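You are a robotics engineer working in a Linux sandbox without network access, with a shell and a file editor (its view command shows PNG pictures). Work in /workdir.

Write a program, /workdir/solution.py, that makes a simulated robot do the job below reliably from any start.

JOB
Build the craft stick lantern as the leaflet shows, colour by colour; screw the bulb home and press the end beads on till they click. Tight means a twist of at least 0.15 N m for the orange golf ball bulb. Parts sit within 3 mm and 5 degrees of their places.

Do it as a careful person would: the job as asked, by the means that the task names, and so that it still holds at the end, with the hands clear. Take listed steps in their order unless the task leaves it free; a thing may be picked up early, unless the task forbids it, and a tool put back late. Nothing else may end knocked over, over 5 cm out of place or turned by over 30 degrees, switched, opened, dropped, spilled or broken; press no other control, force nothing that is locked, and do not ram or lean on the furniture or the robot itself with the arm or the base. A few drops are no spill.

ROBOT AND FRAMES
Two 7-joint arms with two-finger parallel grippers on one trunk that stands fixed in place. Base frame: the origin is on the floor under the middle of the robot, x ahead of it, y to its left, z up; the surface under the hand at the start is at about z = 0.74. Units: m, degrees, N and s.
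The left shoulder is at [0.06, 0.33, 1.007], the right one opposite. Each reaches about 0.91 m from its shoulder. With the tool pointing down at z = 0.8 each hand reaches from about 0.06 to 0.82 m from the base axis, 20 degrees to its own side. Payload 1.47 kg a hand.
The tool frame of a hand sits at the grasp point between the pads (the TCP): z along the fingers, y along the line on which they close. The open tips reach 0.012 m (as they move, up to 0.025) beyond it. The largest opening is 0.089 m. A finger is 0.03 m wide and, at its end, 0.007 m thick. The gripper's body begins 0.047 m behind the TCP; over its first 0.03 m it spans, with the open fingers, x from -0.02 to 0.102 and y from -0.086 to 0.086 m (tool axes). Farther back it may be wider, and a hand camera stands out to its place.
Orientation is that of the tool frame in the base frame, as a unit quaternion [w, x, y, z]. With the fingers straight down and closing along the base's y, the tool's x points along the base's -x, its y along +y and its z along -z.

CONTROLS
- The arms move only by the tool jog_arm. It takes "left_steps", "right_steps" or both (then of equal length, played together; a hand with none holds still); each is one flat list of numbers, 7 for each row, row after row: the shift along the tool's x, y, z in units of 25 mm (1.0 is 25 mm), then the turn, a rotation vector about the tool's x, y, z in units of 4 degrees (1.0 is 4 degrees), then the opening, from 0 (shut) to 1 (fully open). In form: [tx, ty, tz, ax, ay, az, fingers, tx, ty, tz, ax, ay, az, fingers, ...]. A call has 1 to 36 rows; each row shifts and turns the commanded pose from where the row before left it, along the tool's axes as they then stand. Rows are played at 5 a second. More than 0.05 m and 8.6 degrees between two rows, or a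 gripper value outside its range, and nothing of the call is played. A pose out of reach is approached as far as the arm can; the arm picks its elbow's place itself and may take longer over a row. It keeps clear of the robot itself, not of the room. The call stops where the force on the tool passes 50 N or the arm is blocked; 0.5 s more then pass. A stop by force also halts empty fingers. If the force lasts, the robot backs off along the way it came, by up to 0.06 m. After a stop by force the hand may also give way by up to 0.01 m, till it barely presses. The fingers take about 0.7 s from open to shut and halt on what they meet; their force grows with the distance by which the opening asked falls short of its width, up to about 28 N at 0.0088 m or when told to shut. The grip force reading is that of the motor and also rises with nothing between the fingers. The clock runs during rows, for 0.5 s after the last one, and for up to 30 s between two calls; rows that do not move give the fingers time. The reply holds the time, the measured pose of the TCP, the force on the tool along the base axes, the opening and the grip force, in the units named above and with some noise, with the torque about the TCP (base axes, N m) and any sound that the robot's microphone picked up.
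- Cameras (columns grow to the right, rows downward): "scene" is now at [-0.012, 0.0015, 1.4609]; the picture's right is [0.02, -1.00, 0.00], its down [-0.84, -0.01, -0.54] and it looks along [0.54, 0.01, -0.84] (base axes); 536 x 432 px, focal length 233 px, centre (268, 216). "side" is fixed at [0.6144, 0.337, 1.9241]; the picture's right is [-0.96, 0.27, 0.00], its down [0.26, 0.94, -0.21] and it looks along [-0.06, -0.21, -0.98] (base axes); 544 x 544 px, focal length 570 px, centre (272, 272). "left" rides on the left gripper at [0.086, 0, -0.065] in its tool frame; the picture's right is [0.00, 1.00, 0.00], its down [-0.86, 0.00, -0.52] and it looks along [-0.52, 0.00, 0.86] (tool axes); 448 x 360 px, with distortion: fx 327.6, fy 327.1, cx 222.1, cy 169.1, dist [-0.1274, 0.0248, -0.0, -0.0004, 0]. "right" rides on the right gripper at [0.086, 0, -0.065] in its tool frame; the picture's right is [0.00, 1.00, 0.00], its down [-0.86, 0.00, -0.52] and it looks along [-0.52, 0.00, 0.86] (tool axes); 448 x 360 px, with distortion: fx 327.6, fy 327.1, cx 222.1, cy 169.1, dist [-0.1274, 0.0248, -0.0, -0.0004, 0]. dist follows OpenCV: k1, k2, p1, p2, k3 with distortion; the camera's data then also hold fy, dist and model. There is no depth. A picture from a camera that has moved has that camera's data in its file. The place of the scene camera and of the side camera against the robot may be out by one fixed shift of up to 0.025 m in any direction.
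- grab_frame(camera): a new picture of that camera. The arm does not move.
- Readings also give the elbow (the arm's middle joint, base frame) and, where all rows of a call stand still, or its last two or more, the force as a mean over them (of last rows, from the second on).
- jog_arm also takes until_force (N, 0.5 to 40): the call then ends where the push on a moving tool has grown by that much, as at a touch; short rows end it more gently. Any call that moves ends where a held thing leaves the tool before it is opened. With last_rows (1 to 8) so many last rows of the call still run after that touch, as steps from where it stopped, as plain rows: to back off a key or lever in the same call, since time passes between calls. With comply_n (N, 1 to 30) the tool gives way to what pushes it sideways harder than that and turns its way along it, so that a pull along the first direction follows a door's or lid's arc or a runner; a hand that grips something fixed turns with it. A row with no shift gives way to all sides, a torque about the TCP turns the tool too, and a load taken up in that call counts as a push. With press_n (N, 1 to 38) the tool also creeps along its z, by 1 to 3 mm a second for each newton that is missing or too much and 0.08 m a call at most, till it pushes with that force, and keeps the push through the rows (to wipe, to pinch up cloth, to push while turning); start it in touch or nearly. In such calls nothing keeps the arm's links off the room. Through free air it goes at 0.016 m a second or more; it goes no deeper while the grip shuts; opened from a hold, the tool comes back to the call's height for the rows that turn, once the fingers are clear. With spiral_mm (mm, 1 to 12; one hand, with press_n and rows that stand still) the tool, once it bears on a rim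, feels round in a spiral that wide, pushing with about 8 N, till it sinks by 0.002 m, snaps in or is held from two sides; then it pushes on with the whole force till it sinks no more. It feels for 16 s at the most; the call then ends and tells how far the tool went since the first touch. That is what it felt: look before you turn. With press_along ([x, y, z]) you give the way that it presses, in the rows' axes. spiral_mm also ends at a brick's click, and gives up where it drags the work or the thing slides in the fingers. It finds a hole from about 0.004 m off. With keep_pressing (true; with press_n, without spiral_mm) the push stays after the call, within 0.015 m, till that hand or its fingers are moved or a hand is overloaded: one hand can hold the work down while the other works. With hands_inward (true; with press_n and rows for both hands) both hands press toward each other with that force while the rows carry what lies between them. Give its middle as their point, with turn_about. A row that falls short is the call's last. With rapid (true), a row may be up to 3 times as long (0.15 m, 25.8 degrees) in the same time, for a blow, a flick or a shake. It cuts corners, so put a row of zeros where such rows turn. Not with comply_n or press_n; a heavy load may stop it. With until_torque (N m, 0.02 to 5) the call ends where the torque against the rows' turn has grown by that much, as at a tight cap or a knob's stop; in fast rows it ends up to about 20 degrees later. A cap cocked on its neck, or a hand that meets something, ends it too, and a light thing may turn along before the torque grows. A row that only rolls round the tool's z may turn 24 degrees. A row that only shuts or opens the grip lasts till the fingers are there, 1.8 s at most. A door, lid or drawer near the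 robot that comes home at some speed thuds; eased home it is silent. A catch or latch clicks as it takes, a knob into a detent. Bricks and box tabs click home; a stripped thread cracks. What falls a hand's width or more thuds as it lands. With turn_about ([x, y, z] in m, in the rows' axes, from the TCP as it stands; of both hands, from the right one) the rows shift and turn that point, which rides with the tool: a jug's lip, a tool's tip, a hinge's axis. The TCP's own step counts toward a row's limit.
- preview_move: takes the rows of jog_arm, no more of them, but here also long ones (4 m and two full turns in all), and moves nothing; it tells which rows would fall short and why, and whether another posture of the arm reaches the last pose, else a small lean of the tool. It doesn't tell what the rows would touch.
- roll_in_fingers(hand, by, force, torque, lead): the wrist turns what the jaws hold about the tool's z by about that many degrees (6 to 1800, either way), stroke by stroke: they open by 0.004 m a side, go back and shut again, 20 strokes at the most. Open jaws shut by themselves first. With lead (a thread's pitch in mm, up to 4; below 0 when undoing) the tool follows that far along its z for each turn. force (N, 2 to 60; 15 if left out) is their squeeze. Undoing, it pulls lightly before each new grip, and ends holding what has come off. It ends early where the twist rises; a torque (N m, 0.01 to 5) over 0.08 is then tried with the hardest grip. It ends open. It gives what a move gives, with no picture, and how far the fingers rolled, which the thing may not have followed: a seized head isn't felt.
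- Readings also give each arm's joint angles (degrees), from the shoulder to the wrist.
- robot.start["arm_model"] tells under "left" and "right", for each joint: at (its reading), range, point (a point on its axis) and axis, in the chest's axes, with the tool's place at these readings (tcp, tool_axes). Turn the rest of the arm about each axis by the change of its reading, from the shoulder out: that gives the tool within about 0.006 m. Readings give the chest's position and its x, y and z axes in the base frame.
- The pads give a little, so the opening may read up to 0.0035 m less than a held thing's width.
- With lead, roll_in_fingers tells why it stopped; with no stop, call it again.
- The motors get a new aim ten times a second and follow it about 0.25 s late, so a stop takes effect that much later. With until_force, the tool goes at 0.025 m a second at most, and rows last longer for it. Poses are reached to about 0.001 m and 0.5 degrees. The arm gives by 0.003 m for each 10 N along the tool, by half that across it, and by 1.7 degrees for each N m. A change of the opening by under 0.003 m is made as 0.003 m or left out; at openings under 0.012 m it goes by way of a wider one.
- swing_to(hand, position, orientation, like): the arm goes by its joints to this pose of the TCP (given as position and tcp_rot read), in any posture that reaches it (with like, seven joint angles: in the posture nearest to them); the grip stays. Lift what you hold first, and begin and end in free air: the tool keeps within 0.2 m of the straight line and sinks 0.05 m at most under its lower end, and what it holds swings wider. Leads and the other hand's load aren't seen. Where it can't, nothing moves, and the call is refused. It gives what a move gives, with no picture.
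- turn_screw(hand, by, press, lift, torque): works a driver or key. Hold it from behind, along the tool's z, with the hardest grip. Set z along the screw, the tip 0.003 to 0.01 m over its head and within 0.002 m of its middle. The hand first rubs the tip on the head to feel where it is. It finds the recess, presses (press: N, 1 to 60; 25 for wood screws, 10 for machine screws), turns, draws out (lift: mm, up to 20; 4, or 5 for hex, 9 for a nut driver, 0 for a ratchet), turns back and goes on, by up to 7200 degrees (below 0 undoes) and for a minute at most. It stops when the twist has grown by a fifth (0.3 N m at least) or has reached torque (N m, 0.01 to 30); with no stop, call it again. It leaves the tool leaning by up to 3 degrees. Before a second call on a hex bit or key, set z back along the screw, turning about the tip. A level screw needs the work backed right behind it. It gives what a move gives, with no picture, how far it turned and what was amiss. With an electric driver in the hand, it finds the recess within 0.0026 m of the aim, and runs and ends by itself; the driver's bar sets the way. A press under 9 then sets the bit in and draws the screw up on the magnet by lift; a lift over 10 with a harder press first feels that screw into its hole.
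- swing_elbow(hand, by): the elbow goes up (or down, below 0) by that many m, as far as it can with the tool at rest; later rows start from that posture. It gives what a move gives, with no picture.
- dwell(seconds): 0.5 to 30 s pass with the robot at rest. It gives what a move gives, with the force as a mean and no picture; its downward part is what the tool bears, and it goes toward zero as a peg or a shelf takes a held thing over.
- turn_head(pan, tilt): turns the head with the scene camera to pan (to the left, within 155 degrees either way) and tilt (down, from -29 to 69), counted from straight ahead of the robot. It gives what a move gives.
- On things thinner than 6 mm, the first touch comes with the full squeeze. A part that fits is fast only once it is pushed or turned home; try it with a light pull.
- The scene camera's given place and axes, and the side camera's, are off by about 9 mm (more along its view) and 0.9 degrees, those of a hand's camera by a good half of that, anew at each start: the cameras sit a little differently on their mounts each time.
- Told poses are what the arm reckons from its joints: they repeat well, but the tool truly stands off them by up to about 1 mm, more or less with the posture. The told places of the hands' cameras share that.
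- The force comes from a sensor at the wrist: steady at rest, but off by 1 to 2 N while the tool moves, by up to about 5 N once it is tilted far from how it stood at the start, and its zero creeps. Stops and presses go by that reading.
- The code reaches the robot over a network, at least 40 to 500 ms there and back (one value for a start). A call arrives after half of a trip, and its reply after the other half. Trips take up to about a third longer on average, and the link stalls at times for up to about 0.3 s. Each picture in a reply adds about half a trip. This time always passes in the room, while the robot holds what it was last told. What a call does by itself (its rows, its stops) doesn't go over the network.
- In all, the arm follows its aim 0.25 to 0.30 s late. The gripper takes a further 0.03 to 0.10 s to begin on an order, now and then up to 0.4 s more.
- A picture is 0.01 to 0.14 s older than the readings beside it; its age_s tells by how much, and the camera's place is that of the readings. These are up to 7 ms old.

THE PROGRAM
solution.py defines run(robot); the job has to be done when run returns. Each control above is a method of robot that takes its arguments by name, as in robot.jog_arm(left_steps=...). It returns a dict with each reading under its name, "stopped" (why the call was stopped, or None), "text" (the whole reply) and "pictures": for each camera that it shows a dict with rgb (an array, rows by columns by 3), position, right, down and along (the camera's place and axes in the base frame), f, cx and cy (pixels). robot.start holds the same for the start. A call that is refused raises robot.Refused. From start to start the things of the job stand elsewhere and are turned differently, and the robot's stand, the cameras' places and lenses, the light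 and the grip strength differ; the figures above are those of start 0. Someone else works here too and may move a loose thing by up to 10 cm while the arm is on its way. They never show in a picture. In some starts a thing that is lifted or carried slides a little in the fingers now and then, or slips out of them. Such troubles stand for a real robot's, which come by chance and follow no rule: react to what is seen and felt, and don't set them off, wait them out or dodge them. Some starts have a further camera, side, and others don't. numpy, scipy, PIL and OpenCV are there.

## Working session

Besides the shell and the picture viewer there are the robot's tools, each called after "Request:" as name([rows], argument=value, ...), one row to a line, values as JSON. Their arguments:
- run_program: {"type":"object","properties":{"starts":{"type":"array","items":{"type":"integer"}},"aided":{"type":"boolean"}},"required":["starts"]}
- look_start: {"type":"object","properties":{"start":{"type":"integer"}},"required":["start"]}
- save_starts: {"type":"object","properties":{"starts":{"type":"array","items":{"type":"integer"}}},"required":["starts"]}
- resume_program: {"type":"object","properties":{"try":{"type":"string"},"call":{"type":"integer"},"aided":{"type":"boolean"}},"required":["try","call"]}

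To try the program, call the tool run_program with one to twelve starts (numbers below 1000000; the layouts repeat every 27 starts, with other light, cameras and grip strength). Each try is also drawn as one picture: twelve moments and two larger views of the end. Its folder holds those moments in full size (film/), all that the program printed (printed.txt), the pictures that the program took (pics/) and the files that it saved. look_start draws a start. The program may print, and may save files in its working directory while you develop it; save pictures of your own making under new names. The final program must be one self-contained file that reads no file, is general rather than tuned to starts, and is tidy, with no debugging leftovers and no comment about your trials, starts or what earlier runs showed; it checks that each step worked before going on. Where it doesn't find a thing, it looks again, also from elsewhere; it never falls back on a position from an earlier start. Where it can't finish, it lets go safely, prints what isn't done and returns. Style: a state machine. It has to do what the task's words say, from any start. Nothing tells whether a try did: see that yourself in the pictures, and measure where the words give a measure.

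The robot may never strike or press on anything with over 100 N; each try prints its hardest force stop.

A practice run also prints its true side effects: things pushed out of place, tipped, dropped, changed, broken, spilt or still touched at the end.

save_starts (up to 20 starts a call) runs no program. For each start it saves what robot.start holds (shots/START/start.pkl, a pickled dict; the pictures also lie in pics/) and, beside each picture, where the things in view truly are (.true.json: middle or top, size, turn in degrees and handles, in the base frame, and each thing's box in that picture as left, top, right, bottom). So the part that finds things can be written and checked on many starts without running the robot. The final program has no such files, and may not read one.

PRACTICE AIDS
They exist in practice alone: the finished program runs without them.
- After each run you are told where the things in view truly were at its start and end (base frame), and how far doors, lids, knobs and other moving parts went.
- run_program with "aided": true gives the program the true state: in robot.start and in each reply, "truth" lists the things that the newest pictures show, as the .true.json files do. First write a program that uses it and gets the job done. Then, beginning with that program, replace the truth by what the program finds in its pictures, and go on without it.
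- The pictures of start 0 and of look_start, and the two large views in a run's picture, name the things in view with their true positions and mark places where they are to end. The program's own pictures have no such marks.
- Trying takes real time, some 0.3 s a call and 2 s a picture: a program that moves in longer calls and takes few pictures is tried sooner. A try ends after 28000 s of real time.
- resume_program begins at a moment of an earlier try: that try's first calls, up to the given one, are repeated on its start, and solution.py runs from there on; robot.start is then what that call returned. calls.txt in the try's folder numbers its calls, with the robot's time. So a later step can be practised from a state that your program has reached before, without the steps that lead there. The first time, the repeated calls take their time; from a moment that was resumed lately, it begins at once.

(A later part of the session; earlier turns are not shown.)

View /workdir/dev/sheet0.png

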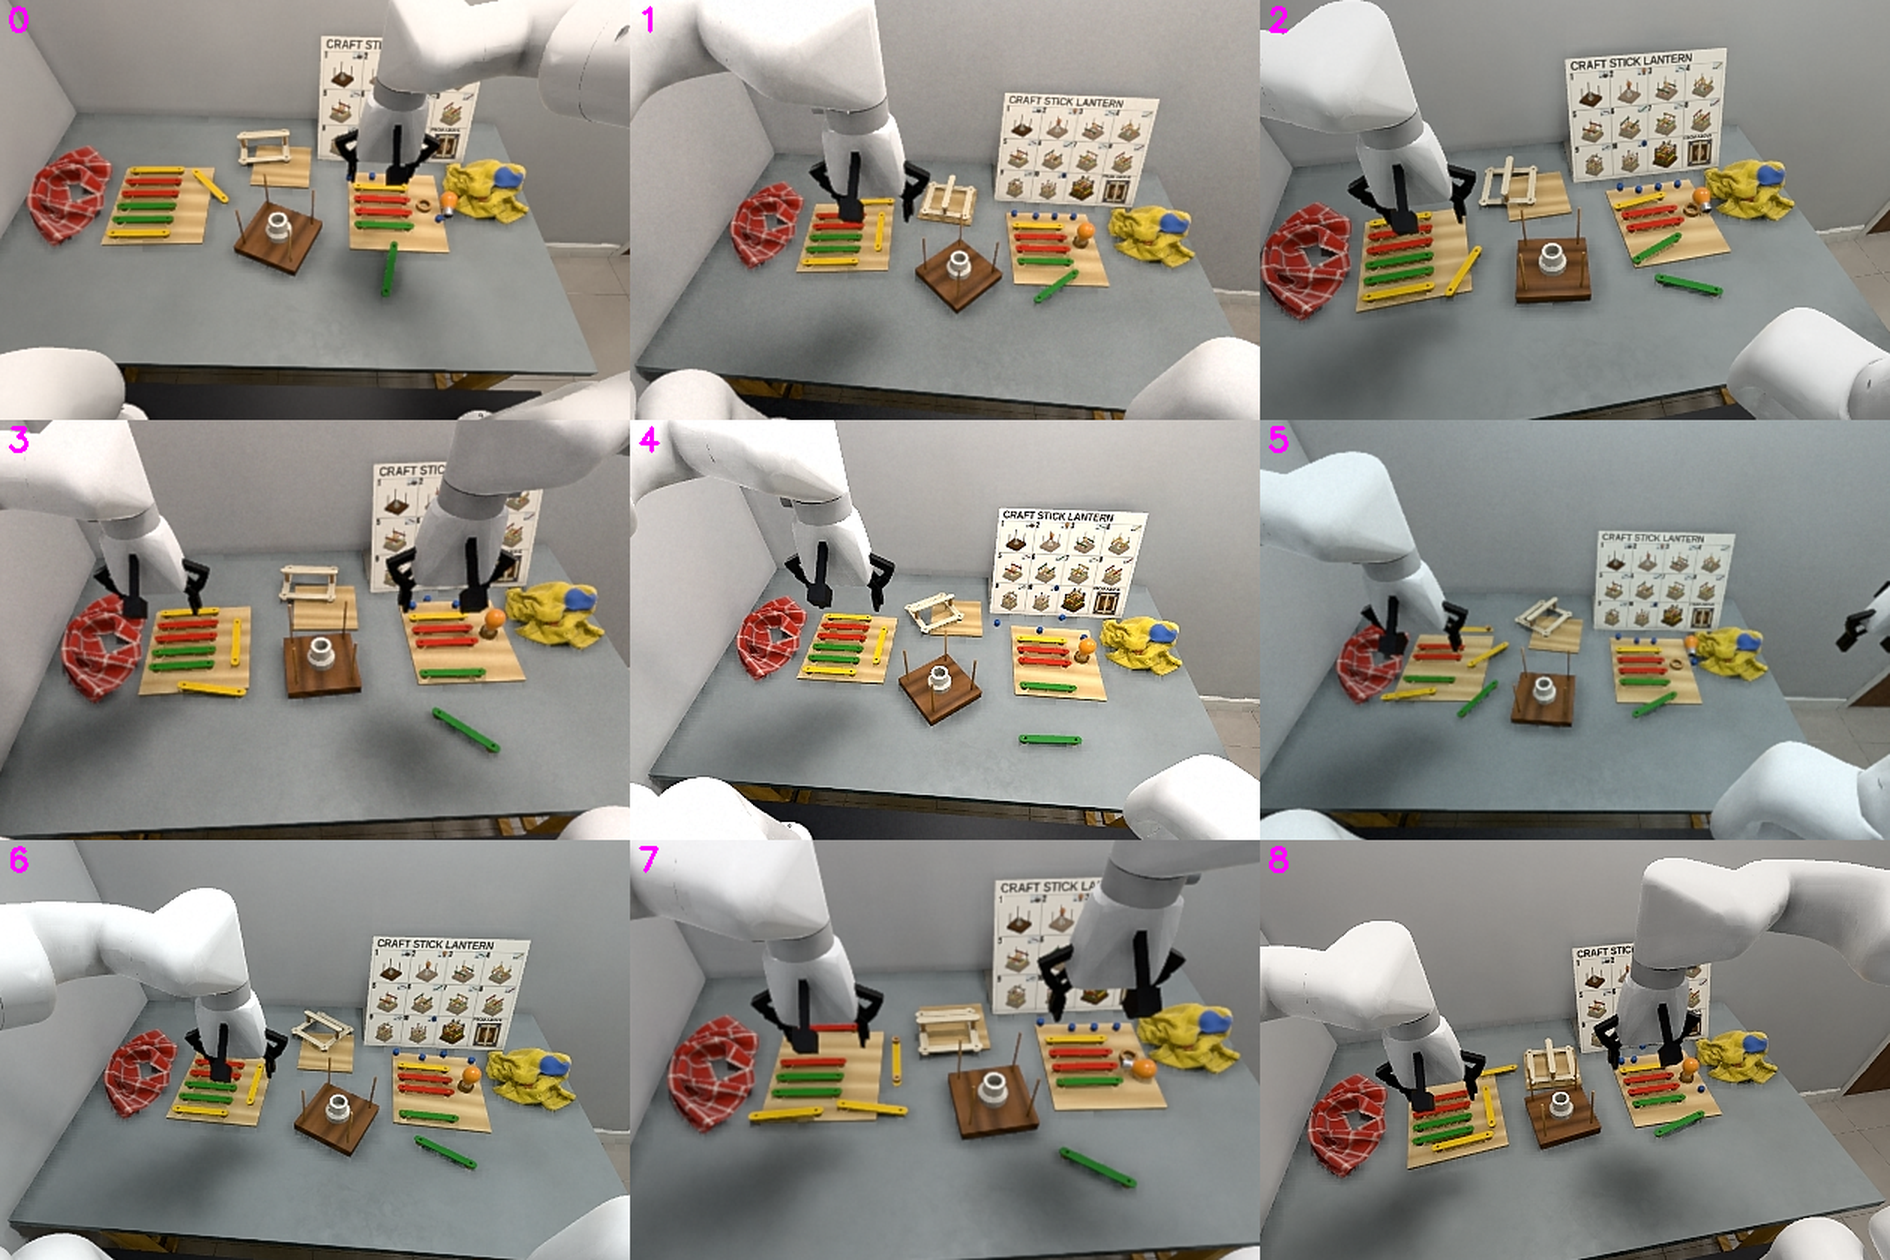

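View /workdir/dev/sheet1.png

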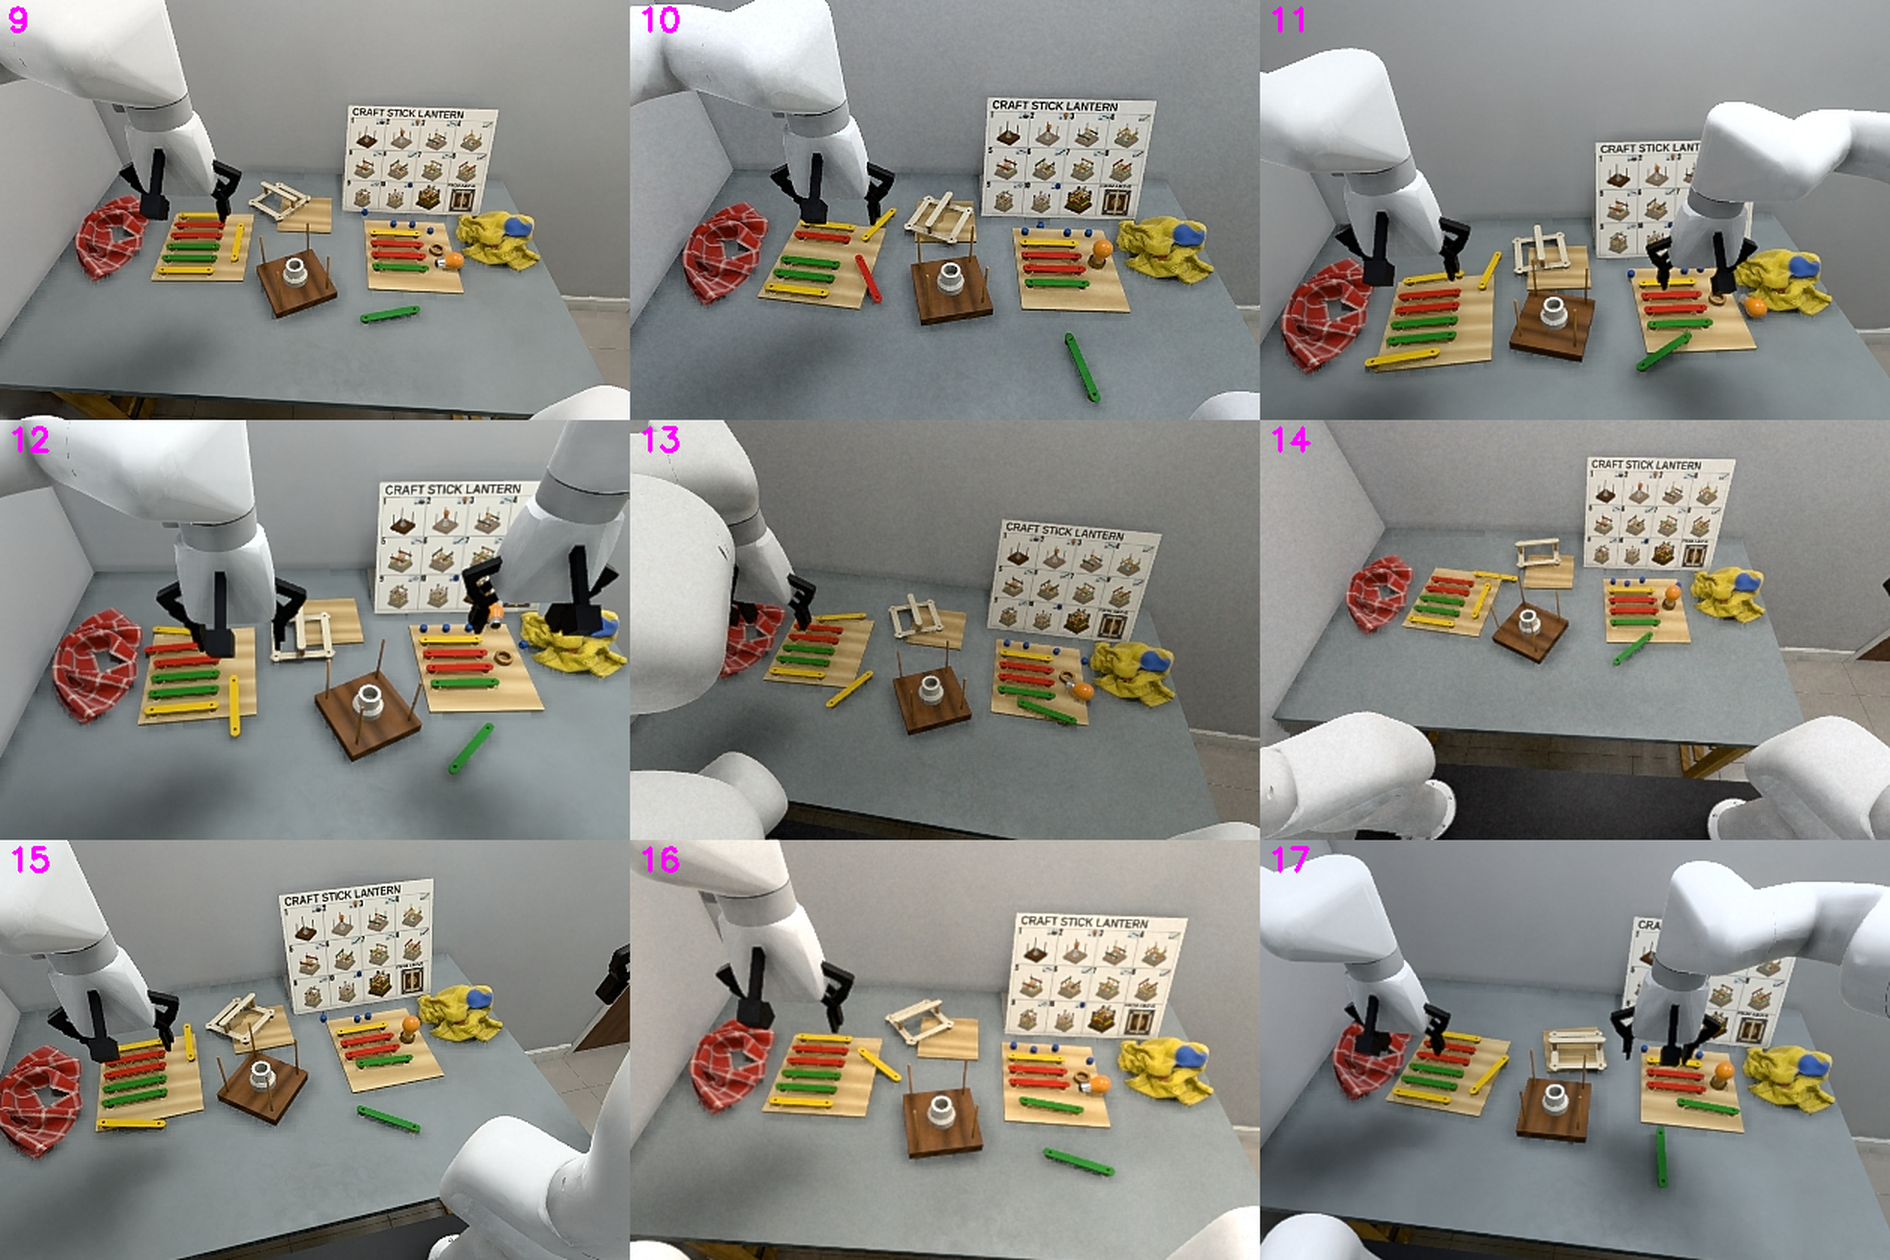

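View /workdir/dev/sheet2.png

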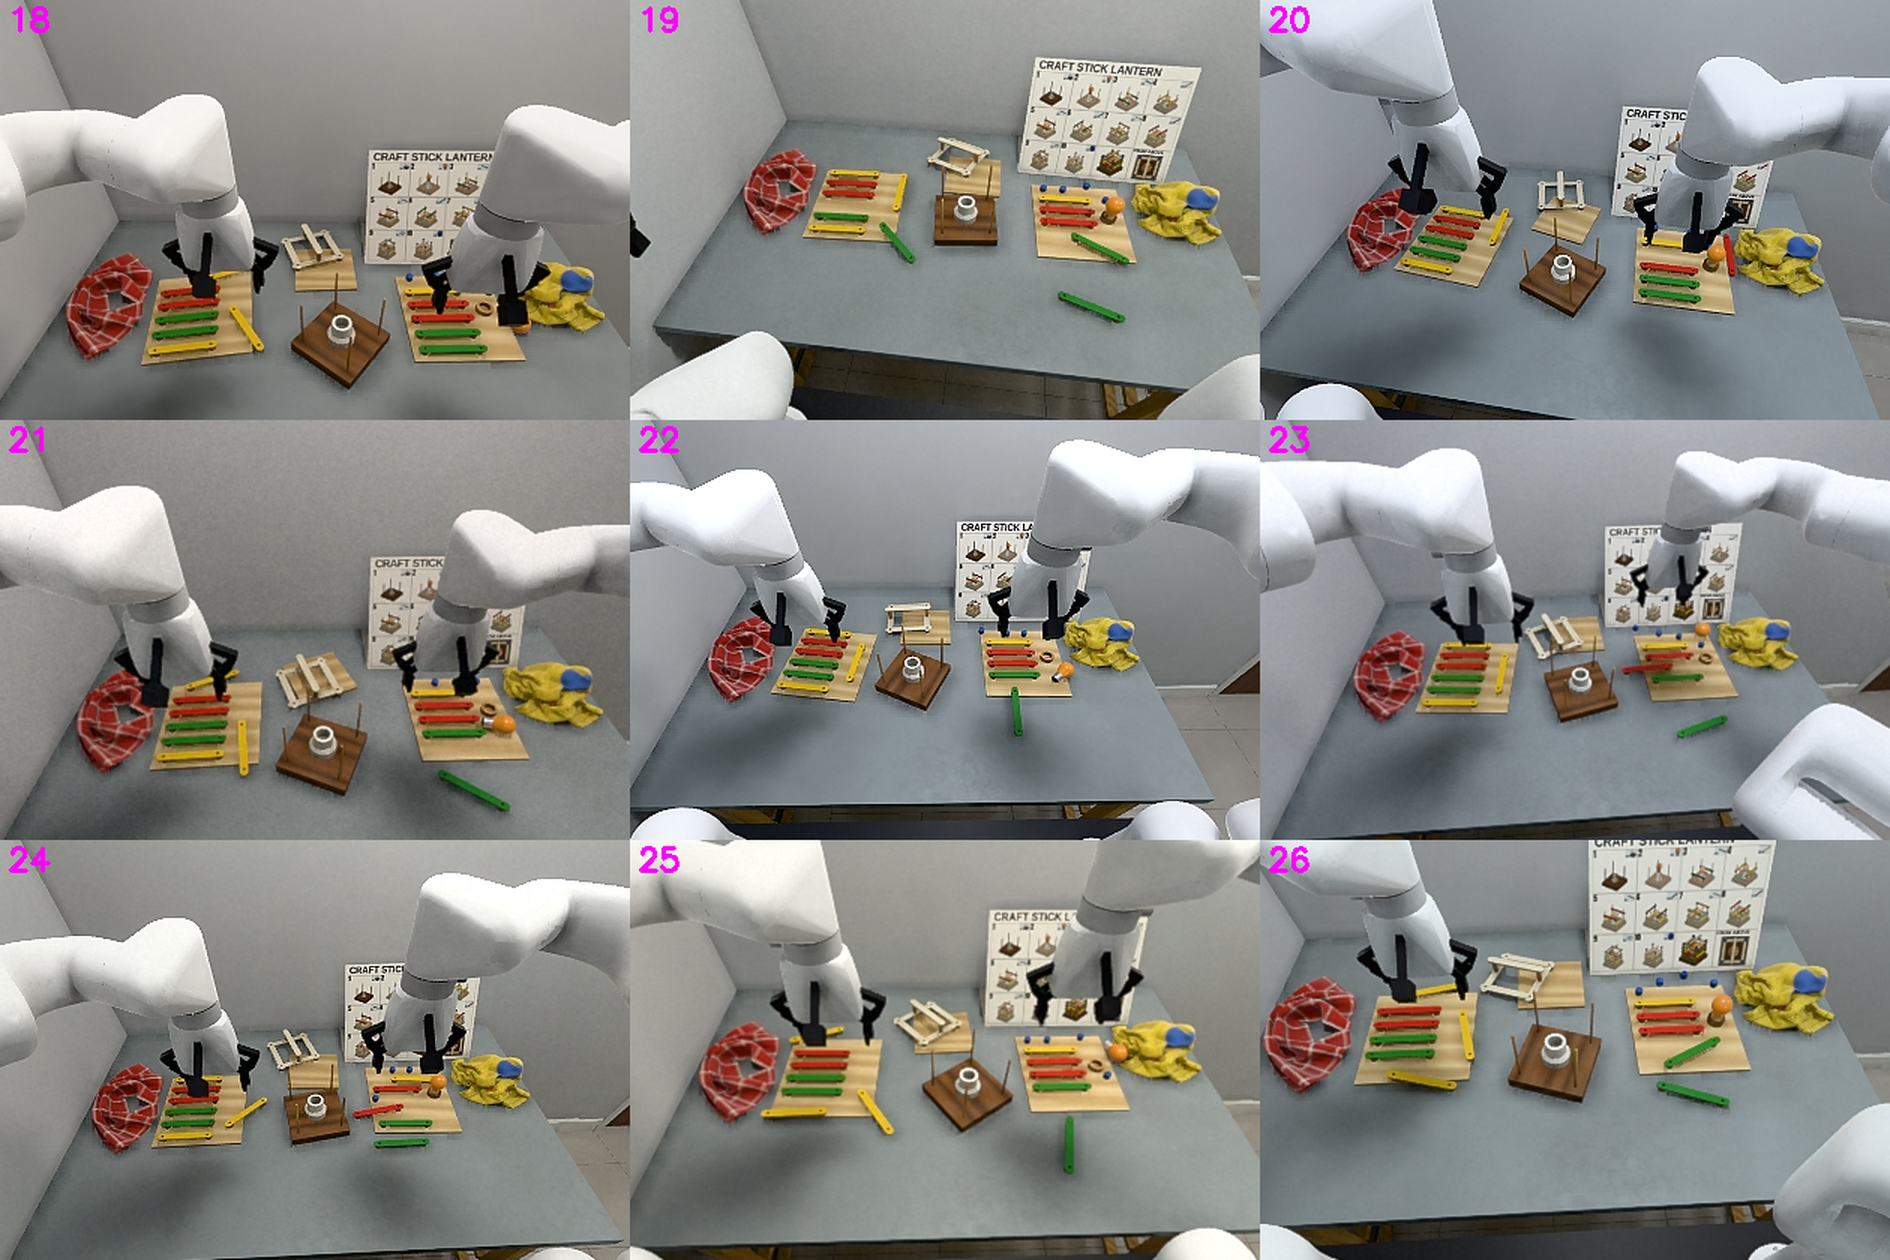

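```bash
cd /workdir; cat > dev/truth.py <<'E'
import json,glob
def truth(s):
    seen={}
    for f in glob.glob(f'/workdir/shots/{s}/pics/*.true.json'):
        for t in json.load(open(f))['things']:
            seen[(t['name'],tuple(t['centre']))]=t
    return [seen[k] for k in sorted(seen)]
if __name__=='__main__':
  for s in range(27):
    T=truth(s)
    from collections import Counter
    print(s,dict(Counter(t['name'][:8] for t in T)))
    for t in T:
        if 'slat' not in t['name'] and 'bead' not in t['name']: print('    ',t['name'][:12],t['centre'],t['yaw'],t['tilt'],t['foot_top_z'],{k:v for k,v in t.items() if k not in('name','centre','yaw','tilt','foot_top_z','size','box')} or '')
E
python3 dev/truth.py
```

```text
0 {'blue end': 1, 'green sl': 4, 'handle f': 1, 'lantern ': 1, 'orange g': 1, 'red slat': 4, 'yellow s': 4}
     handle frame [0.837, 0.131, 0.769] 6.0 3 [0.739, 0.799] 
     lantern base [0.51, 0.067, 0.813] -24.0 0 [0.74, 0.885] 
     orange golf  [0.621, -0.365, 0.759] -98.0 78 [0.726, 0.792] 
1 {'blue end': 1, 'green sl': 4, 'handle f': 1, 'lantern ': 1, 'orange g': 1, 'red slat': 4, 'yellow s': 4}
     handle frame [0.772, 0.049, 0.773] -96.0 0 [0.748, 0.798] 
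     lantern base [0.499, 0.003, 0.813] 136.0 0 [0.74, 0.885] 
     orange golf  [0.636, -0.327, 0.785] 93.0 0 [0.748, 0.822] 
2 {'blue end': 1, 'green sl': 4, 'handle f': 1, 'lantern ': 1, 'orange g': 1, 'red slat': 4, 'yellow s': 4}
     handle frame [0.803, 0.0, 0.769] -100.0 4 [0.74, 0.799] 
     lantern base [0.512, -0.074, 0.813] 83.0 0 [0.74, 0.885] 
     orange golf  [0.654, -0.485, 0.767] -135.0 78 [0.733, 0.8] 
3 {'blue end': 1, 'green sl': 4, 'handle f': 1, 'lantern ': 1, 'orange g': 1, 'red slat': 4, 'yellow s': 4}
     handle frame [0.833, -0.026, 0.769] 172.0 3 [0.739, 0.799] 
     lantern base [0.55, -0.041, 0.813] -176.0 0 [0.74, 0.885] 
     orange golf  [0.63, -0.45, 0.785] 90.0 0 [0.748, 0.822] 
4 {'blue end': 1, 'green sl': 4, 'handle f': 1, 'lantern ': 1, 'orange g': 1, 'red slat': 4, 'yellow s': 4}
     handle frame [0.777, 0.092, 0.769] -148.0 3 [0.739, 0.799] 
     lantern base [0.481, 0.051, 0.813] 128.0 0 [0.74, 0.885] 
     orange golf  [0.619, -0.347, 0.785] 89.0 0 [0.748, 0.822] 
5 {'blue end': 1, 'green sl': 4, 'handle f': 1, 'lantern ': 1, 'orange g': 1, 'red slat': 4, 'yellow s': 4}
     handle frame [0.839, 0.068, 0.769] 53.0 4 [0.74, 0.799] 
     lantern base [0.496, 0.045, 0.813] 176.0 0 [0.74, 0.885] 
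     orange golf  [0.704, -0.411, 0.759] -99.0 78 [0.725, 0.792] 
6 {'blue end': 1, 'green sl': 4, 'handle f': 1, 'lantern ': 1, 'orange g': 1, 'red slat': 4, 'yellow s': 4}
     handle frame [0.846, 0.057, 0.769] 142.0 3 [0.739, 0.799] 
     lantern base [0.509, 0.0, 0.813] -27.0 0 [0.74, 0.885] 
     orange golf  [0.637, -0.346, 0.785] 87.0 0 [0.748, 0.822] 
7 {'blue end': 1, 'green sl': 4, 'handle f': 1, 'lantern ': 1, 'orange g': 1, 'red slat': 4, 'yellow s': 4}
     handle frame [0.731, -0.058, 0.773] 2.0 0 [0.748, 0.798] 
     lantern base [0.519, -0.136, 0.813] -174.0 0 [0.74, 0.885] 
     orange golf  [0.584, -0.472, 0.767] 97.0 78 [0.733, 0.8] 
8 {'blue end': 1, 'green sl': 4, 'handle f': 1, 'lantern ': 1, 'orange g': 1, 'red slat': 4, 'yellow s': 4}
     handle frame [0.75, -0.074, 0.773] -92.0 0 [0.748, 0.798] 
     lantern base [0.558, -0.074, 0.813] -81.0 0 [0.74, 0.885] 
     orange golf  [0.63, -0.45, 0.785] 90.0 0 [0.748, 0.822] 
9 {'blue end': 1, 'green sl': 4, 'handle f': 1, 'lantern ': 1, 'orange g': 1, 'red slat': 4, 'yellow s': 4}
     handle frame [0.866, 0.161, 0.769] 142.0 4 [0.739, 0.799] 
     lantern base [0.546, 0.082, 0.813] 26.0 0 [0.74, 0.885] 
     orange golf  [0.626, -0.319, 0.767] 18.0 78 [0.728, 0.806] 
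10 {'blue end': 1, 'green sl': 4, 'handle f': 1, 'lantern ': 1, 'orange g': 1, 'red slat': 4, 'yellow s': 4}
     handle frame [0.765, 0.04, 0.773] 68.0 0 [0.748, 0.798] 
     lantern base [0.534, 0.007, 0.813] 13.0 0 [0.74, 0.885] 
     orange golf  [0.63, -0.35, 0.785] 90.0 0 [0.748, 0.822] 
11 {'blue end': 1, 'green sl': 4, 'handle f': 1, 'lantern ': 1, 'orange g': 1, 'red slat': 4, 'yellow s': 4}
     handle frame [0.818, 0.028, 0.769] 96.0 3 [0.739, 0.799] 
     lantern base [0.573, -0.007, 0.813] -105.0 0 [0.74, 0.885] 
     orange golf  [0.604, -0.473, 0.759] -83.0 78 [0.72, 0.798] 
12 {'blue end': 1, 'green sl': 4, 'handle f': 1, 'lantern ': 1, 'orange g': 1, 'red slat': 4, 'yellow s': 4}
     handle frame [0.708, 0.012, 0.769] 92.0 3 [0.739, 0.799] 
     lantern base [0.485, -0.121, 0.813] -155.0 0 [0.74, 0.885] 
     orange golf  [0.759, -0.465, 0.762] 80.0 90 [0.735, 0.788] 
13 {'blue end': 1, 'green sl': 4, 'handle f': 1, 'lantern ': 1, 'orange g': 1, 'red slat': 4, 'yellow s': 4}
     handle frame [0.787, 0.198, 0.769] -67.0 3 [0.739, 0.799] 
     lantern base [0.498, 0.098, 0.813] 27.0 0 [0.74, 0.885] 
     orange golf  [0.582, -0.272, 0.767] 55.0 78 [0.738, 0.797] 
14 {'blue end': 1, 'green sl': 4, 'handle f': 1, 'lantern ': 1, 'orange g': 1, 'red slat': 4, 'yellow s': 4}
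     handle frame [0.904, 0.186, 0.769] 9.0 3 [0.739, 0.799] 
     lantern base [0.554, 0.166, 0.813] -116.0 0 [0.74, 0.885] 
     orange golf  [0.68, -0.242, 0.785] 93.0 0 [0.748, 0.822] 
15 {'blue end': 1, 'green sl': 4, 'handle f': 1, 'lantern ': 1, 'orange g': 1, 'red slat': 4, 'yellow s': 4}
     handle frame [0.801, -0.022, 0.769] -133.0 4 [0.74, 0.799] 
     lantern base [0.553, -0.049, 0.813] -41.0 0 [0.74, 0.885] 
     orange golf  [0.63, -0.45, 0.785] 90.0 0 [0.748, 0.822] 
16 {'blue end': 1, 'green sl': 4, 'handle f': 1, 'lantern ': 1, 'orange g': 1, 'red slat': 4, 'yellow s': 4}
     handle frame [0.819, 0.111, 0.769] 36.0 3 [0.739, 0.799] 
     lantern base [0.483, 0.03, 0.813] 11.0 0 [0.74, 0.885] 
     orange golf  [0.602, -0.332, 0.767] 97.0 78 [0.738, 0.797] 
17 {'blue end': 1, 'green sl': 4, 'handle f': 1, 'lantern ': 1, 'orange g': 1, 'red slat': 4, 'yellow s': 4}
     handle frame [0.704, 0.076, 0.773] -171.0 0 [0.748, 0.798] 
     lantern base [0.504, 0.106, 0.813] 0.0 0 [0.74, 0.885] 
     orange golf  [0.637, -0.295, 0.785] 90.0 0 [0.748, 0.822] 
18 {'blue end': 1, 'green sl': 4, 'handle f': 1, 'lantern ': 1, 'orange g': 1, 'red slat': 4, 'yellow s': 4}
     handle frame [0.846, 0.023, 0.769] 110.0 4 [0.739, 0.799] 
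     lantern base [0.529, -0.051, 0.813] 53.0 0 [0.74, 0.885] 
     orange golf  [0.597, -0.465, 0.759] -94.0 78 [0.726, 0.792] 
19 {'blue end': 1, 'green sl': 4, 'handle f': 1, 'lantern ': 1, 'orange g': 1, 'red slat': 4, 'yellow s': 4}
     handle frame [0.893, 0.076, 0.769] -25.0 3 [0.739, 0.799] 
     lantern base [0.633, 0.035, 0.813] -84.0 0 [0.74, 0.885] 
     orange golf  [0.686, -0.344, 0.785] 92.0 0 [0.748, 0.822] 
20 {'blue end': 1, 'green sl': 4, 'handle f': 1, 'lantern ': 1, 'orange g': 1, 'red slat': 4, 'yellow s': 4}
     handle frame [0.853, 0.189, 0.769] 101.0 4 [0.739, 0.799] 
     lantern base [0.529, 0.124, 0.813] 67.0 0 [0.74, 0.885] 
     orange golf  [0.63, -0.25, 0.785] 90.0 0 [0.748, 0.822] 
21 {'blue end': 1, 'green sl': 4, 'handle f': 1, 'lantern ': 1, 'orange g': 1, 'red slat': 4, 'yellow s': 4}
     handle frame [0.739, -0.001, 0.769] 109.0 4 [0.74, 0.799] 
     lantern base [0.513, -0.033, 0.813] 67.0 0 [0.74, 0.885] 
     orange golf  [0.574, -0.448, 0.767] 145.0 78 [0.728, 0.806] 
22 {'blue end': 1, 'green sl': 4, 'handle f': 1, 'lantern ': 1, 'orange g': 1, 'red slat': 4, 'yellow s': 4}
     handle frame [0.805, 0.083, 0.769] 3.0 3 [0.739, 0.799] 
     lantern base [0.549, 0.056, 0.813] 153.0 0 [0.74, 0.885] 
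     orange golf  [0.552, -0.37, 0.767] -179.0 78 [0.732, 0.802] 
23 {'blue end': 1, 'green sl': 4, 'handle f': 1, 'lantern ': 1, 'orange g': 1, 'red slat': 4, 'yellow s': 4}
     handle frame [0.752, 0.002, 0.769] -69.0 4 [0.74, 0.799] 
     lantern base [0.536, -0.063, 0.813] 104.0 0 [0.74, 0.885] 
     orange golf  [0.753, -0.472, 0.764] -33.0 67 [0.725, 0.803] 
24 {'blue end': 1, 'green sl': 4, 'handle f': 1, 'lantern ': 1, 'orange g': 1, 'red slat': 4, 'yellow s': 4}
     handle frame [0.854, 0.033, 0.769] -71.0 3 [0.739, 0.799] 
     lantern base [0.571, -0.031, 0.813] -81.0 0 [0.74, 0.885] 
     orange golf  [0.64, -0.393, 0.785] 88.0 0 [0.748, 0.822] 
25 {'blue end': 1, 'green sl': 4, 'handle f': 1, 'lantern ': 1, 'orange g': 1, 'red slat': 4, 'yellow s': 4}
     handle frame [0.807, -0.009, 0.769] 128.0 4 [0.739, 0.799] 
     lantern base [0.545, -0.104, 0.813] -145.0 0 [0.74, 0.885] 
     orange golf  [0.68, -0.513, 0.761] -68.0 86 [0.732, 0.79] 
26 {'blue end': 1, 'green sl': 4, 'handle f': 1, 'lantern ': 1, 'orange g': 1, 'red slat': 4, 'yellow s': 4}
     handle frame [0.792, 0.107, 0.769] 156.0 4 [0.739, 0.799] 
     lantern base [0.521, 0.019, 0.813] -19.0 0 [0.74, 0.885] 
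     orange golf  [0.623, -0.352, 0.785] 90.0 0 [0.748, 0.822] 
```

```bash
cd /workdir; cat > dev/base.py <<'E'
import numpy as np, cv2, pickle, time
from scipy.spatial.transform import Rotation as Rot
from PIL import Image

def pose(r, h):
    w,x,y,z = r[h+'_tcp_rot']
    return np.array(r[h+'_position'],float), Rot.from_quat([x,y,z,w]).as_matrix()
def down(yaw=0., pitch=0.):
    """fingers down, yaw about base z; pitch tilts fingers away from camera side"""
    R0=np.diag([-1.,1,-1])
    return Rot.from_euler('z',yaw,degrees=True).as_matrix()@Rot.from_euler('y',-pitch,degrees=True).as_matrix()@R0
def quat(R):
    x,y,z,w=Rot.from_matrix(R).as_quat(); return [w,x,y,z]
def rows(p0,R0,p1,R1,g,step=0.03,turn=7.):
    rv=Rot.from_matrix(R0.T@R1).as_rotvec()
    n=max(1,int(np.ceil(max(np.linalg.norm(p1-p0)/step,np.degrees(np.linalg.norm(rv))/turn))))
    out=[];R=R0
    for i in range(n):
        out.append(list(R.T@(p1-p0)/n/0.025)+list(np.degrees(rv)/n/4)+[g])
        R=R@Rot.from_rotvec(rv/n).as_matrix()
    return out
class B:
    def __init__(s,robot):
        s.robot=robot; s.r=robot.start; s.g={'left':1.,'right':1.}; s.k=0
    def go(s,h,p,R=None,g=None,step=0.03,turn=7.,show=True,**kw):
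        p0,R0=pose(s.r,h)
        if R is None: R=R0
        if g is not None: s.g[h]=g
        rr=rows(p0,R0,np.array(p,float),R,s.g[h],step,turn)
        for i in range(0,len(rr),36):
            t=time.time()
            s.r=s.robot.jog_arm(**{h+'_steps':[float(v) for row in rr[i:i+36] for v in row]},**kw)
            if show: s.show(h,time.time()-t)
            if s.r['stopped']: break
        return s.r
    def show(s,h,t=0):
        r=s.r
        print(h,'t',r['time_s'],r[h+'_position'],r[h+'_tcp_rot'],'F',r[h+'_contact_force'],'T',r[h+'_wrist_torque'],'gap',r[h+'_finger_gap'],r[h+'_grip_force'],'J',r[h+'_joint angles'],'stop',r['stopped'],list(r.get('pictures',{})),'%.1fs'%t)
    def snap(s,cam,name):
        r=s.robot.grab_frame(camera=cam)
        pickle.dump(r,open(name+'.pkl','wb'))
        return r
E
cat dev/base.py > solution.py; cat >> solution.py <<'E'
def run(robot):
    b=B(robot)
    r=b.go('right',[0.55,-0.2,1.0],down(0,45))
    print(r['text']); print(r.keys())
    r=b.snap('right','a0'); print(r['text']); print(r.keys())
    r=b.go('right',[0.62,-0.2,1.0],down(0,45)); b.snap('right','a1')
    for i,(y,z) in enumerate([(-0.12,1.02),(-0.2,1.02),(-0.28,1.02),(-0.28,0.93),(-0.2,0.93),(-0.12,0.93)]):
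        r=b.go('right',[0.74,y,z],down(0,45)); b.snap('right',f'b{i}')
    r=b.go('right',[0.55,-0.2,1.0],down(0,45))
E
```

```text
(no output)
```

Request:
run_program(starts=[0], aided=true)

```text
start 0: the program ran to its end; ended at 19 s after 17 calls; force stops 0; side effects: none; picture: runs/004_start0/film.png
truly, at the start (base frame, m): lantern base middle [0.51, 0.067, 0.813], turned -24.0 degrees; green slat middle [0.593, 0.408, 0.756], turned -87.0 degrees; green slat middle [0.427, -0.193, 0.752], turned 166.0 degrees; yellow slat middle [0.507, 0.404, 0.756], turned -87.0 degrees; yellow slat middle [0.723, 0.414, 0.756], turned -87.0 degrees; red slat middle [0.636, -0.193, 0.756], turned -91.0 degrees; red slat middle [0.636, 0.41, 0.756], turned -87.0 degrees; green slat middle [0.549, -0.191, 0.756], turned -91.0 degrees; green slat middle [0.55, 0.406, 0.756], turned -87.0 degrees; yellow slat middle [0.674, 0.263, 0.752], turned -135.0 degrees; yellow slat middle [0.679, -0.194, 0.756], turned -91.0 degrees; red slat middle [0.68, 0.412, 0.756], turned -87.0 degrees; red slat middle [0.593, -0.192, 0.756], turned -91.0 degrees; handle frame middle [0.837, 0.131, 0.769], turned 6.0 degrees; orange golf ball bulb middle [0.621, -0.365, 0.759], turned -98.0 degrees; blue end bead middle [0.718, -0.112, 0.757], turned -110.0 degrees
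truly, at the end (base frame, m): lantern base middle [0.51, 0.067, 0.813], turned -24.0 degrees; green slat middle [0.593, 0.408, 0.756], turned -87.0 degrees; green slat middle [0.427, -0.193, 0.752], turned 166.0 degrees; yellow slat middle [0.507, 0.404, 0.756], turned -87.0 degrees; yellow slat middle [0.723, 0.414, 0.756], turned -87.0 degrees; red slat middle [0.636, -0.193, 0.756], turned -91.0 degrees; red slat middle [0.636, 0.41, 0.756], turned -87.0 degrees; green slat middle [0.549, -0.191, 0.756], turned -91.0 degrees; green slat middle [0.55, 0.406, 0.756], turned -87.0 degrees; yellow slat middle [0.674, 0.263, 0.752], turned -135.0 degrees; yellow slat middle [0.679, -0.194, 0.756], turned -91.0 degrees; red slat middle [0.68, 0.412, 0.756], turned -87.0 degrees; red slat middle [0.593, -0.192, 0.756], turned -91.0 degrees; handle frame middle [0.837, 0.131, 0.769], turned 6.0 degrees; orange golf ball bulb middle [0.621, -0.365, 0.759], turned -98.0 degrees; blue end bead middle [0.718, -0.112, 0.757], turned -110.0 degrees
ight_contact_force: [-0.1, 0.1, -0.1]
right_wrist_torque: [-0.02, -0.04, 0.0]
right_finger_gap: 0.0888
right_grip_force: 0.2
right_joint angles: [-0.6, -14.3, 12.9, 143.8, -46.1, 8.7, -123.5]
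right_elbow: [0.0368, -0.3182, 1.304]
right joints allow a turn about the tool's z of: [360.0, -60.0]
chest position: [-0.0002, 0.0002, 1.0072]
chest axes: [[1.0, 0.0, 0.0], [0.0, 1.0, -0.0001], [0.0, 0.0001, 1.0]]
head pan, tilt: [0.9, 57.4]
dict_keys(['stopped', 'text', 'time_s', 'left_position', 'left_tcp_rot', 'left_contact_force', 'left_wrist_torque', 'left_finger_gap', 'left_grip_force', 'left_joint angles', 'left_elbow', 'right_position', 'right_tcp_rot', 'right_contact_force', 'right_wrist_torque', 'right_finger_gap', 'right_grip_force', 'right_joint angles', 'right_elbow', "right joints allow a turn about the tool's z of", 'chest position', 'chest axes', 'head pan, tilt', 'truth', 'pictures'])
taken
dict_keys(['stopped', 'text', 'taken', 'truth', 'pictures'])
right t 3.6 [0.6207, -0.1998, 1.0005] [0.382, -0.003, 0.924, 0.0] F [0.0, 0.4, 0.0] T [-0.03, -0.02, -0.03] gap 0.0888 0.1 J [-2.3, -1.0, 12.9, 130.1, -48.1, 9.7, -124.9] stop None [] 1.7s
right t 5.5 [0.7397, -0.1203, 1.021] [0.383, 0.001, 0.924, -0.002] F [-0.3, 0.3, -0.3] T [-0.03, -0.08, -0.03] gap 0.0888 0.1 J [4.7, 22.7, 15.9, 96.3, -48.1, 24.9, -125.0] stop None [] 1.9s
right t 7.8 [0.7402, -0.1992, 1.0186] [0.384, 0.002, 0.923, 0.002] F [-0.1, 0.1, -0.4] T [-0.02, -0.07, 0.0] gap 0.0888 0.0 J [-5.4, 19.0, 17.3, 103.5, -42.3, 17.4, -134.9] stop None [] 2.8s
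right t 9.3 [0.7402, -0.2774, 1.02] [0.38, -0.001, 0.925, 0.003] F [-0.4, 1.5, -0.5] T [-0.13, -0.1, -0.12] gap 0.0888 0.1 J [-18.3, 17.3, 23.0, 107.5, -31.8, 13.4, -150.9] stop None [] 1.4s
right t 11.8 [0.7404, -0.2845, 0.9306] [0.382, -0.002, 0.924, -0.003] F [-0.4, 0.3, -0.2] T [-0.04, -0.09, -0.02] gap 0.0888 0.1 J [-5.6, 24.6, 5.2, 109.5, -49.8, 1.6, -132.6] stop None [] 2.2s
right t 13.3 [0.7404, -0.2006, 0.9296] [0.387, 0.003, 0.922, 0.0] F [-0.1, -0.3, -0.3] T [0.01, -0.07, 0.02] gap 0.0888 0.0 J [9.2, 26.1, -2.1, 105.6, -56.2, 5.7, -117.8] stop None [] 1.3s
right t 15.7 [0.7391, -0.1206, 0.9302] [0.383, -0.001, 0.924, 0.003] F [0.1, 0.1, -0.4] T [-0.01, -0.05, 0.0] gap 0.0888 0.1 J [16.4, 29.0, -0.5, 99.9, -56.1, 13.0, -113.0] stop None [] 2.2s
right t 19.0 [0.551, -0.1981, 1.002] [0.38, -0.002, 0.925, -0.001] F [0.0, 0.5, -0.4] T [-0.06, -0.06, -0.04] gap 0.0888 0.1 J [16.4, -13.6, -3.4, 142.0, -53.0, 12.3, -119.0] stop None [] 3.2s
```

```bash
cd /workdir; ls -R runs/004_start0; cat runs/004_start0/calls.txt; head -c 1500 runs/004_start0/printed.txt; ls
```

```text
runs/004_start0:
a0.pkl
a1.pkl
b0.pkl
b1.pkl
b2.pkl
b3.pkl
b4.pkl
b5.pkl
calls.txt
film
film.png
pics
printed.txt
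solution.py

runs/004_start0/film:
00_0s.png
01_0s.png
02_6s.png
03_6s.png
04_6s.png
05_12s.png
06_12s.png
07_19s.png
08_19s.png
09_19s.png
10_19s.png
11_19s.png

runs/004_start0/pics:
000_left.json
000_left.png
000_right.json
000_right.png
000_scene.json
000_scene.png
000_side.json
000_side.png
002_right.json
002_right.png
004_right.json
004_right.png
007_right.json
007_right.png
009_right.json
009_right.png
011_right.json
011_right.png
014_right.json
014_right.png
016_right.json
016_right.png
018_right.json
018_right.png
1 2.1 s jog_arm
2 2.2 s grab_frame
3 3.6 s jog_arm
4 3.7 s grab_frame
5 5.5 s jog_arm
6 5.6 s grab_frame
7 7.8 s jog_arm
8 8.0 s grab_frame
9 9.3 s jog_arm
10 9.5 s grab_frame
11 11.8 s jog_arm
12 12.0 s grab_frame
13 13.3 s jog_arm
14 13.5 s grab_frame
15 15.7 s jog_arm
16 15.8 s grab_frame
17 19.0 s jog_arm
right t 2.1 [0.5496, -0.1997, 0.9993] [0.383, 0.002, 0.924, -0.001] F [-0.1, 0.1, -0.1] T [-0.02, -0.04, 0.0] gap 0.0888 0.2 J [-0.6, -14.3, 12.9, 143.8, -46.1, 8.7, -123.5] stop None [] 2.8s
time_s: 2.1
left_position: [0.3053, 0.6467, 1.037]
left_tcp_rot: [0.0, 0.0, 1.0, 0.001]
left_contact_force: [0.0, 0.3, 0.0]
left_wrist_torque: [-0.04, 0.0, 0.0]
left_finger_gap: 0.0888
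left_grip_force: 0.2
left_joint angles: [-19.4, -17.6, -28.5, 121.1, -8.6, 74.6, 135.5]
left_elbow: [0.0099, 0.339, 1.2998]
right_position: [0.5496, -0.1997, 0.9993]
right_tcp_rot: [0.383, 0.002, 0.924, -0.001]
right_contact_force: [-0.1, 0.1, -0.1]
right_wrist_torque: [-0.02, -0.04, 0.0]
right_finger_gap: 0.0888
right_grip_force: 0.2
right_joint angles: [-0.6, -14.3, 12.9, 143.8, -46.1, 8.7, -123.5]
right_elbow: [0.0368, -0.3182, 1.304]
right joints allow a turn about the tool's z of: [360.0, -60.0]
chest position: [-0.0002, 0.0002, 1.0072]
chest axes: [[1.0, 0.0, 0.0], [0.0, 1.0, -0.0001], [0.0, 0.0001, 1.0]]
head pan, tilt: [0.9, 57.4]
dict_keys(['stopped', 'text', 'time_s', 'left_position', 'left_tcp_rot', 'left_contact_force', 'left_wrist_torque', 'left_finger_gap', 'left_grip_force', 'left_joint angles', 'left_elbow', 'right_position', 'right_tcp_rot', 'right_contact_force', 'right_wrist_torque', 'right_finger_gap', 'right_grip_force', 'right_joint angles', 'right_elbow', "right joints allow a turn about the tool's z of", 'chest position', 'chest axes', 'head pan, tilt', 'truth', 'pictures'])
taken
ddev
pics
runs
shots
solution.py
start0
```

View /workdir/runs/004_start0/film.png

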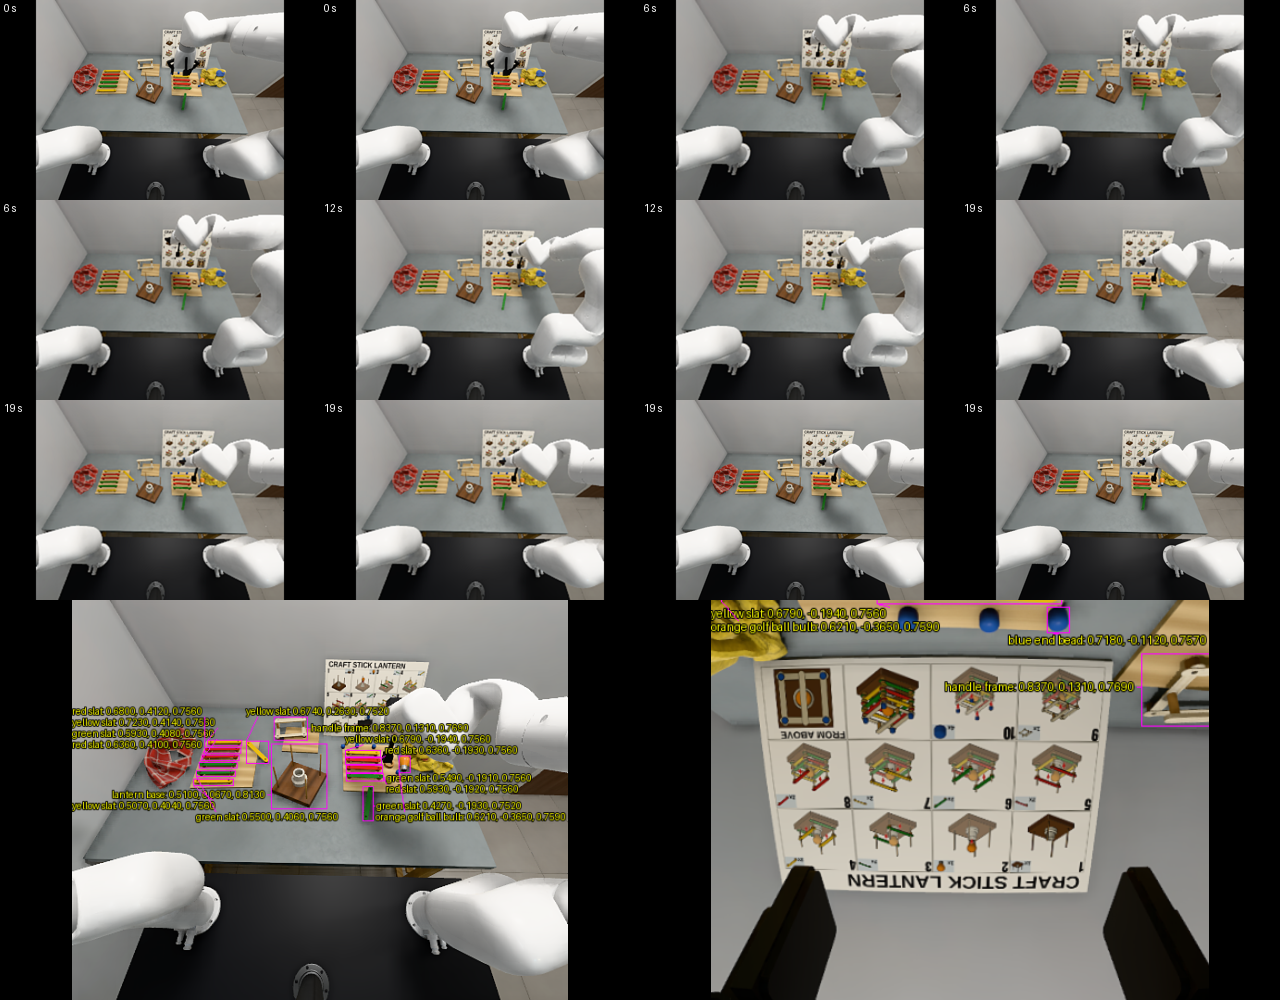

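```bash
cd /workdir; python3 -c "
import pickle,numpy as np
from PIL import Image
ims=[pickle.load(open(f'runs/004_start0/b{i}.pkl','rb'))['pictures']['right']['rgb'][::-1,::-1] for i in range(6)]
g=np.vstack([np.hstack([ims[0],ims[2]]),np.hstack([ims[5],ims[3]])])
Image.fromarray(g).resize((g.shape[1]*2,g.shape[0]*2),Image.LANCZOS).save('dev/v.png')
"
```

```text
(no output)
```

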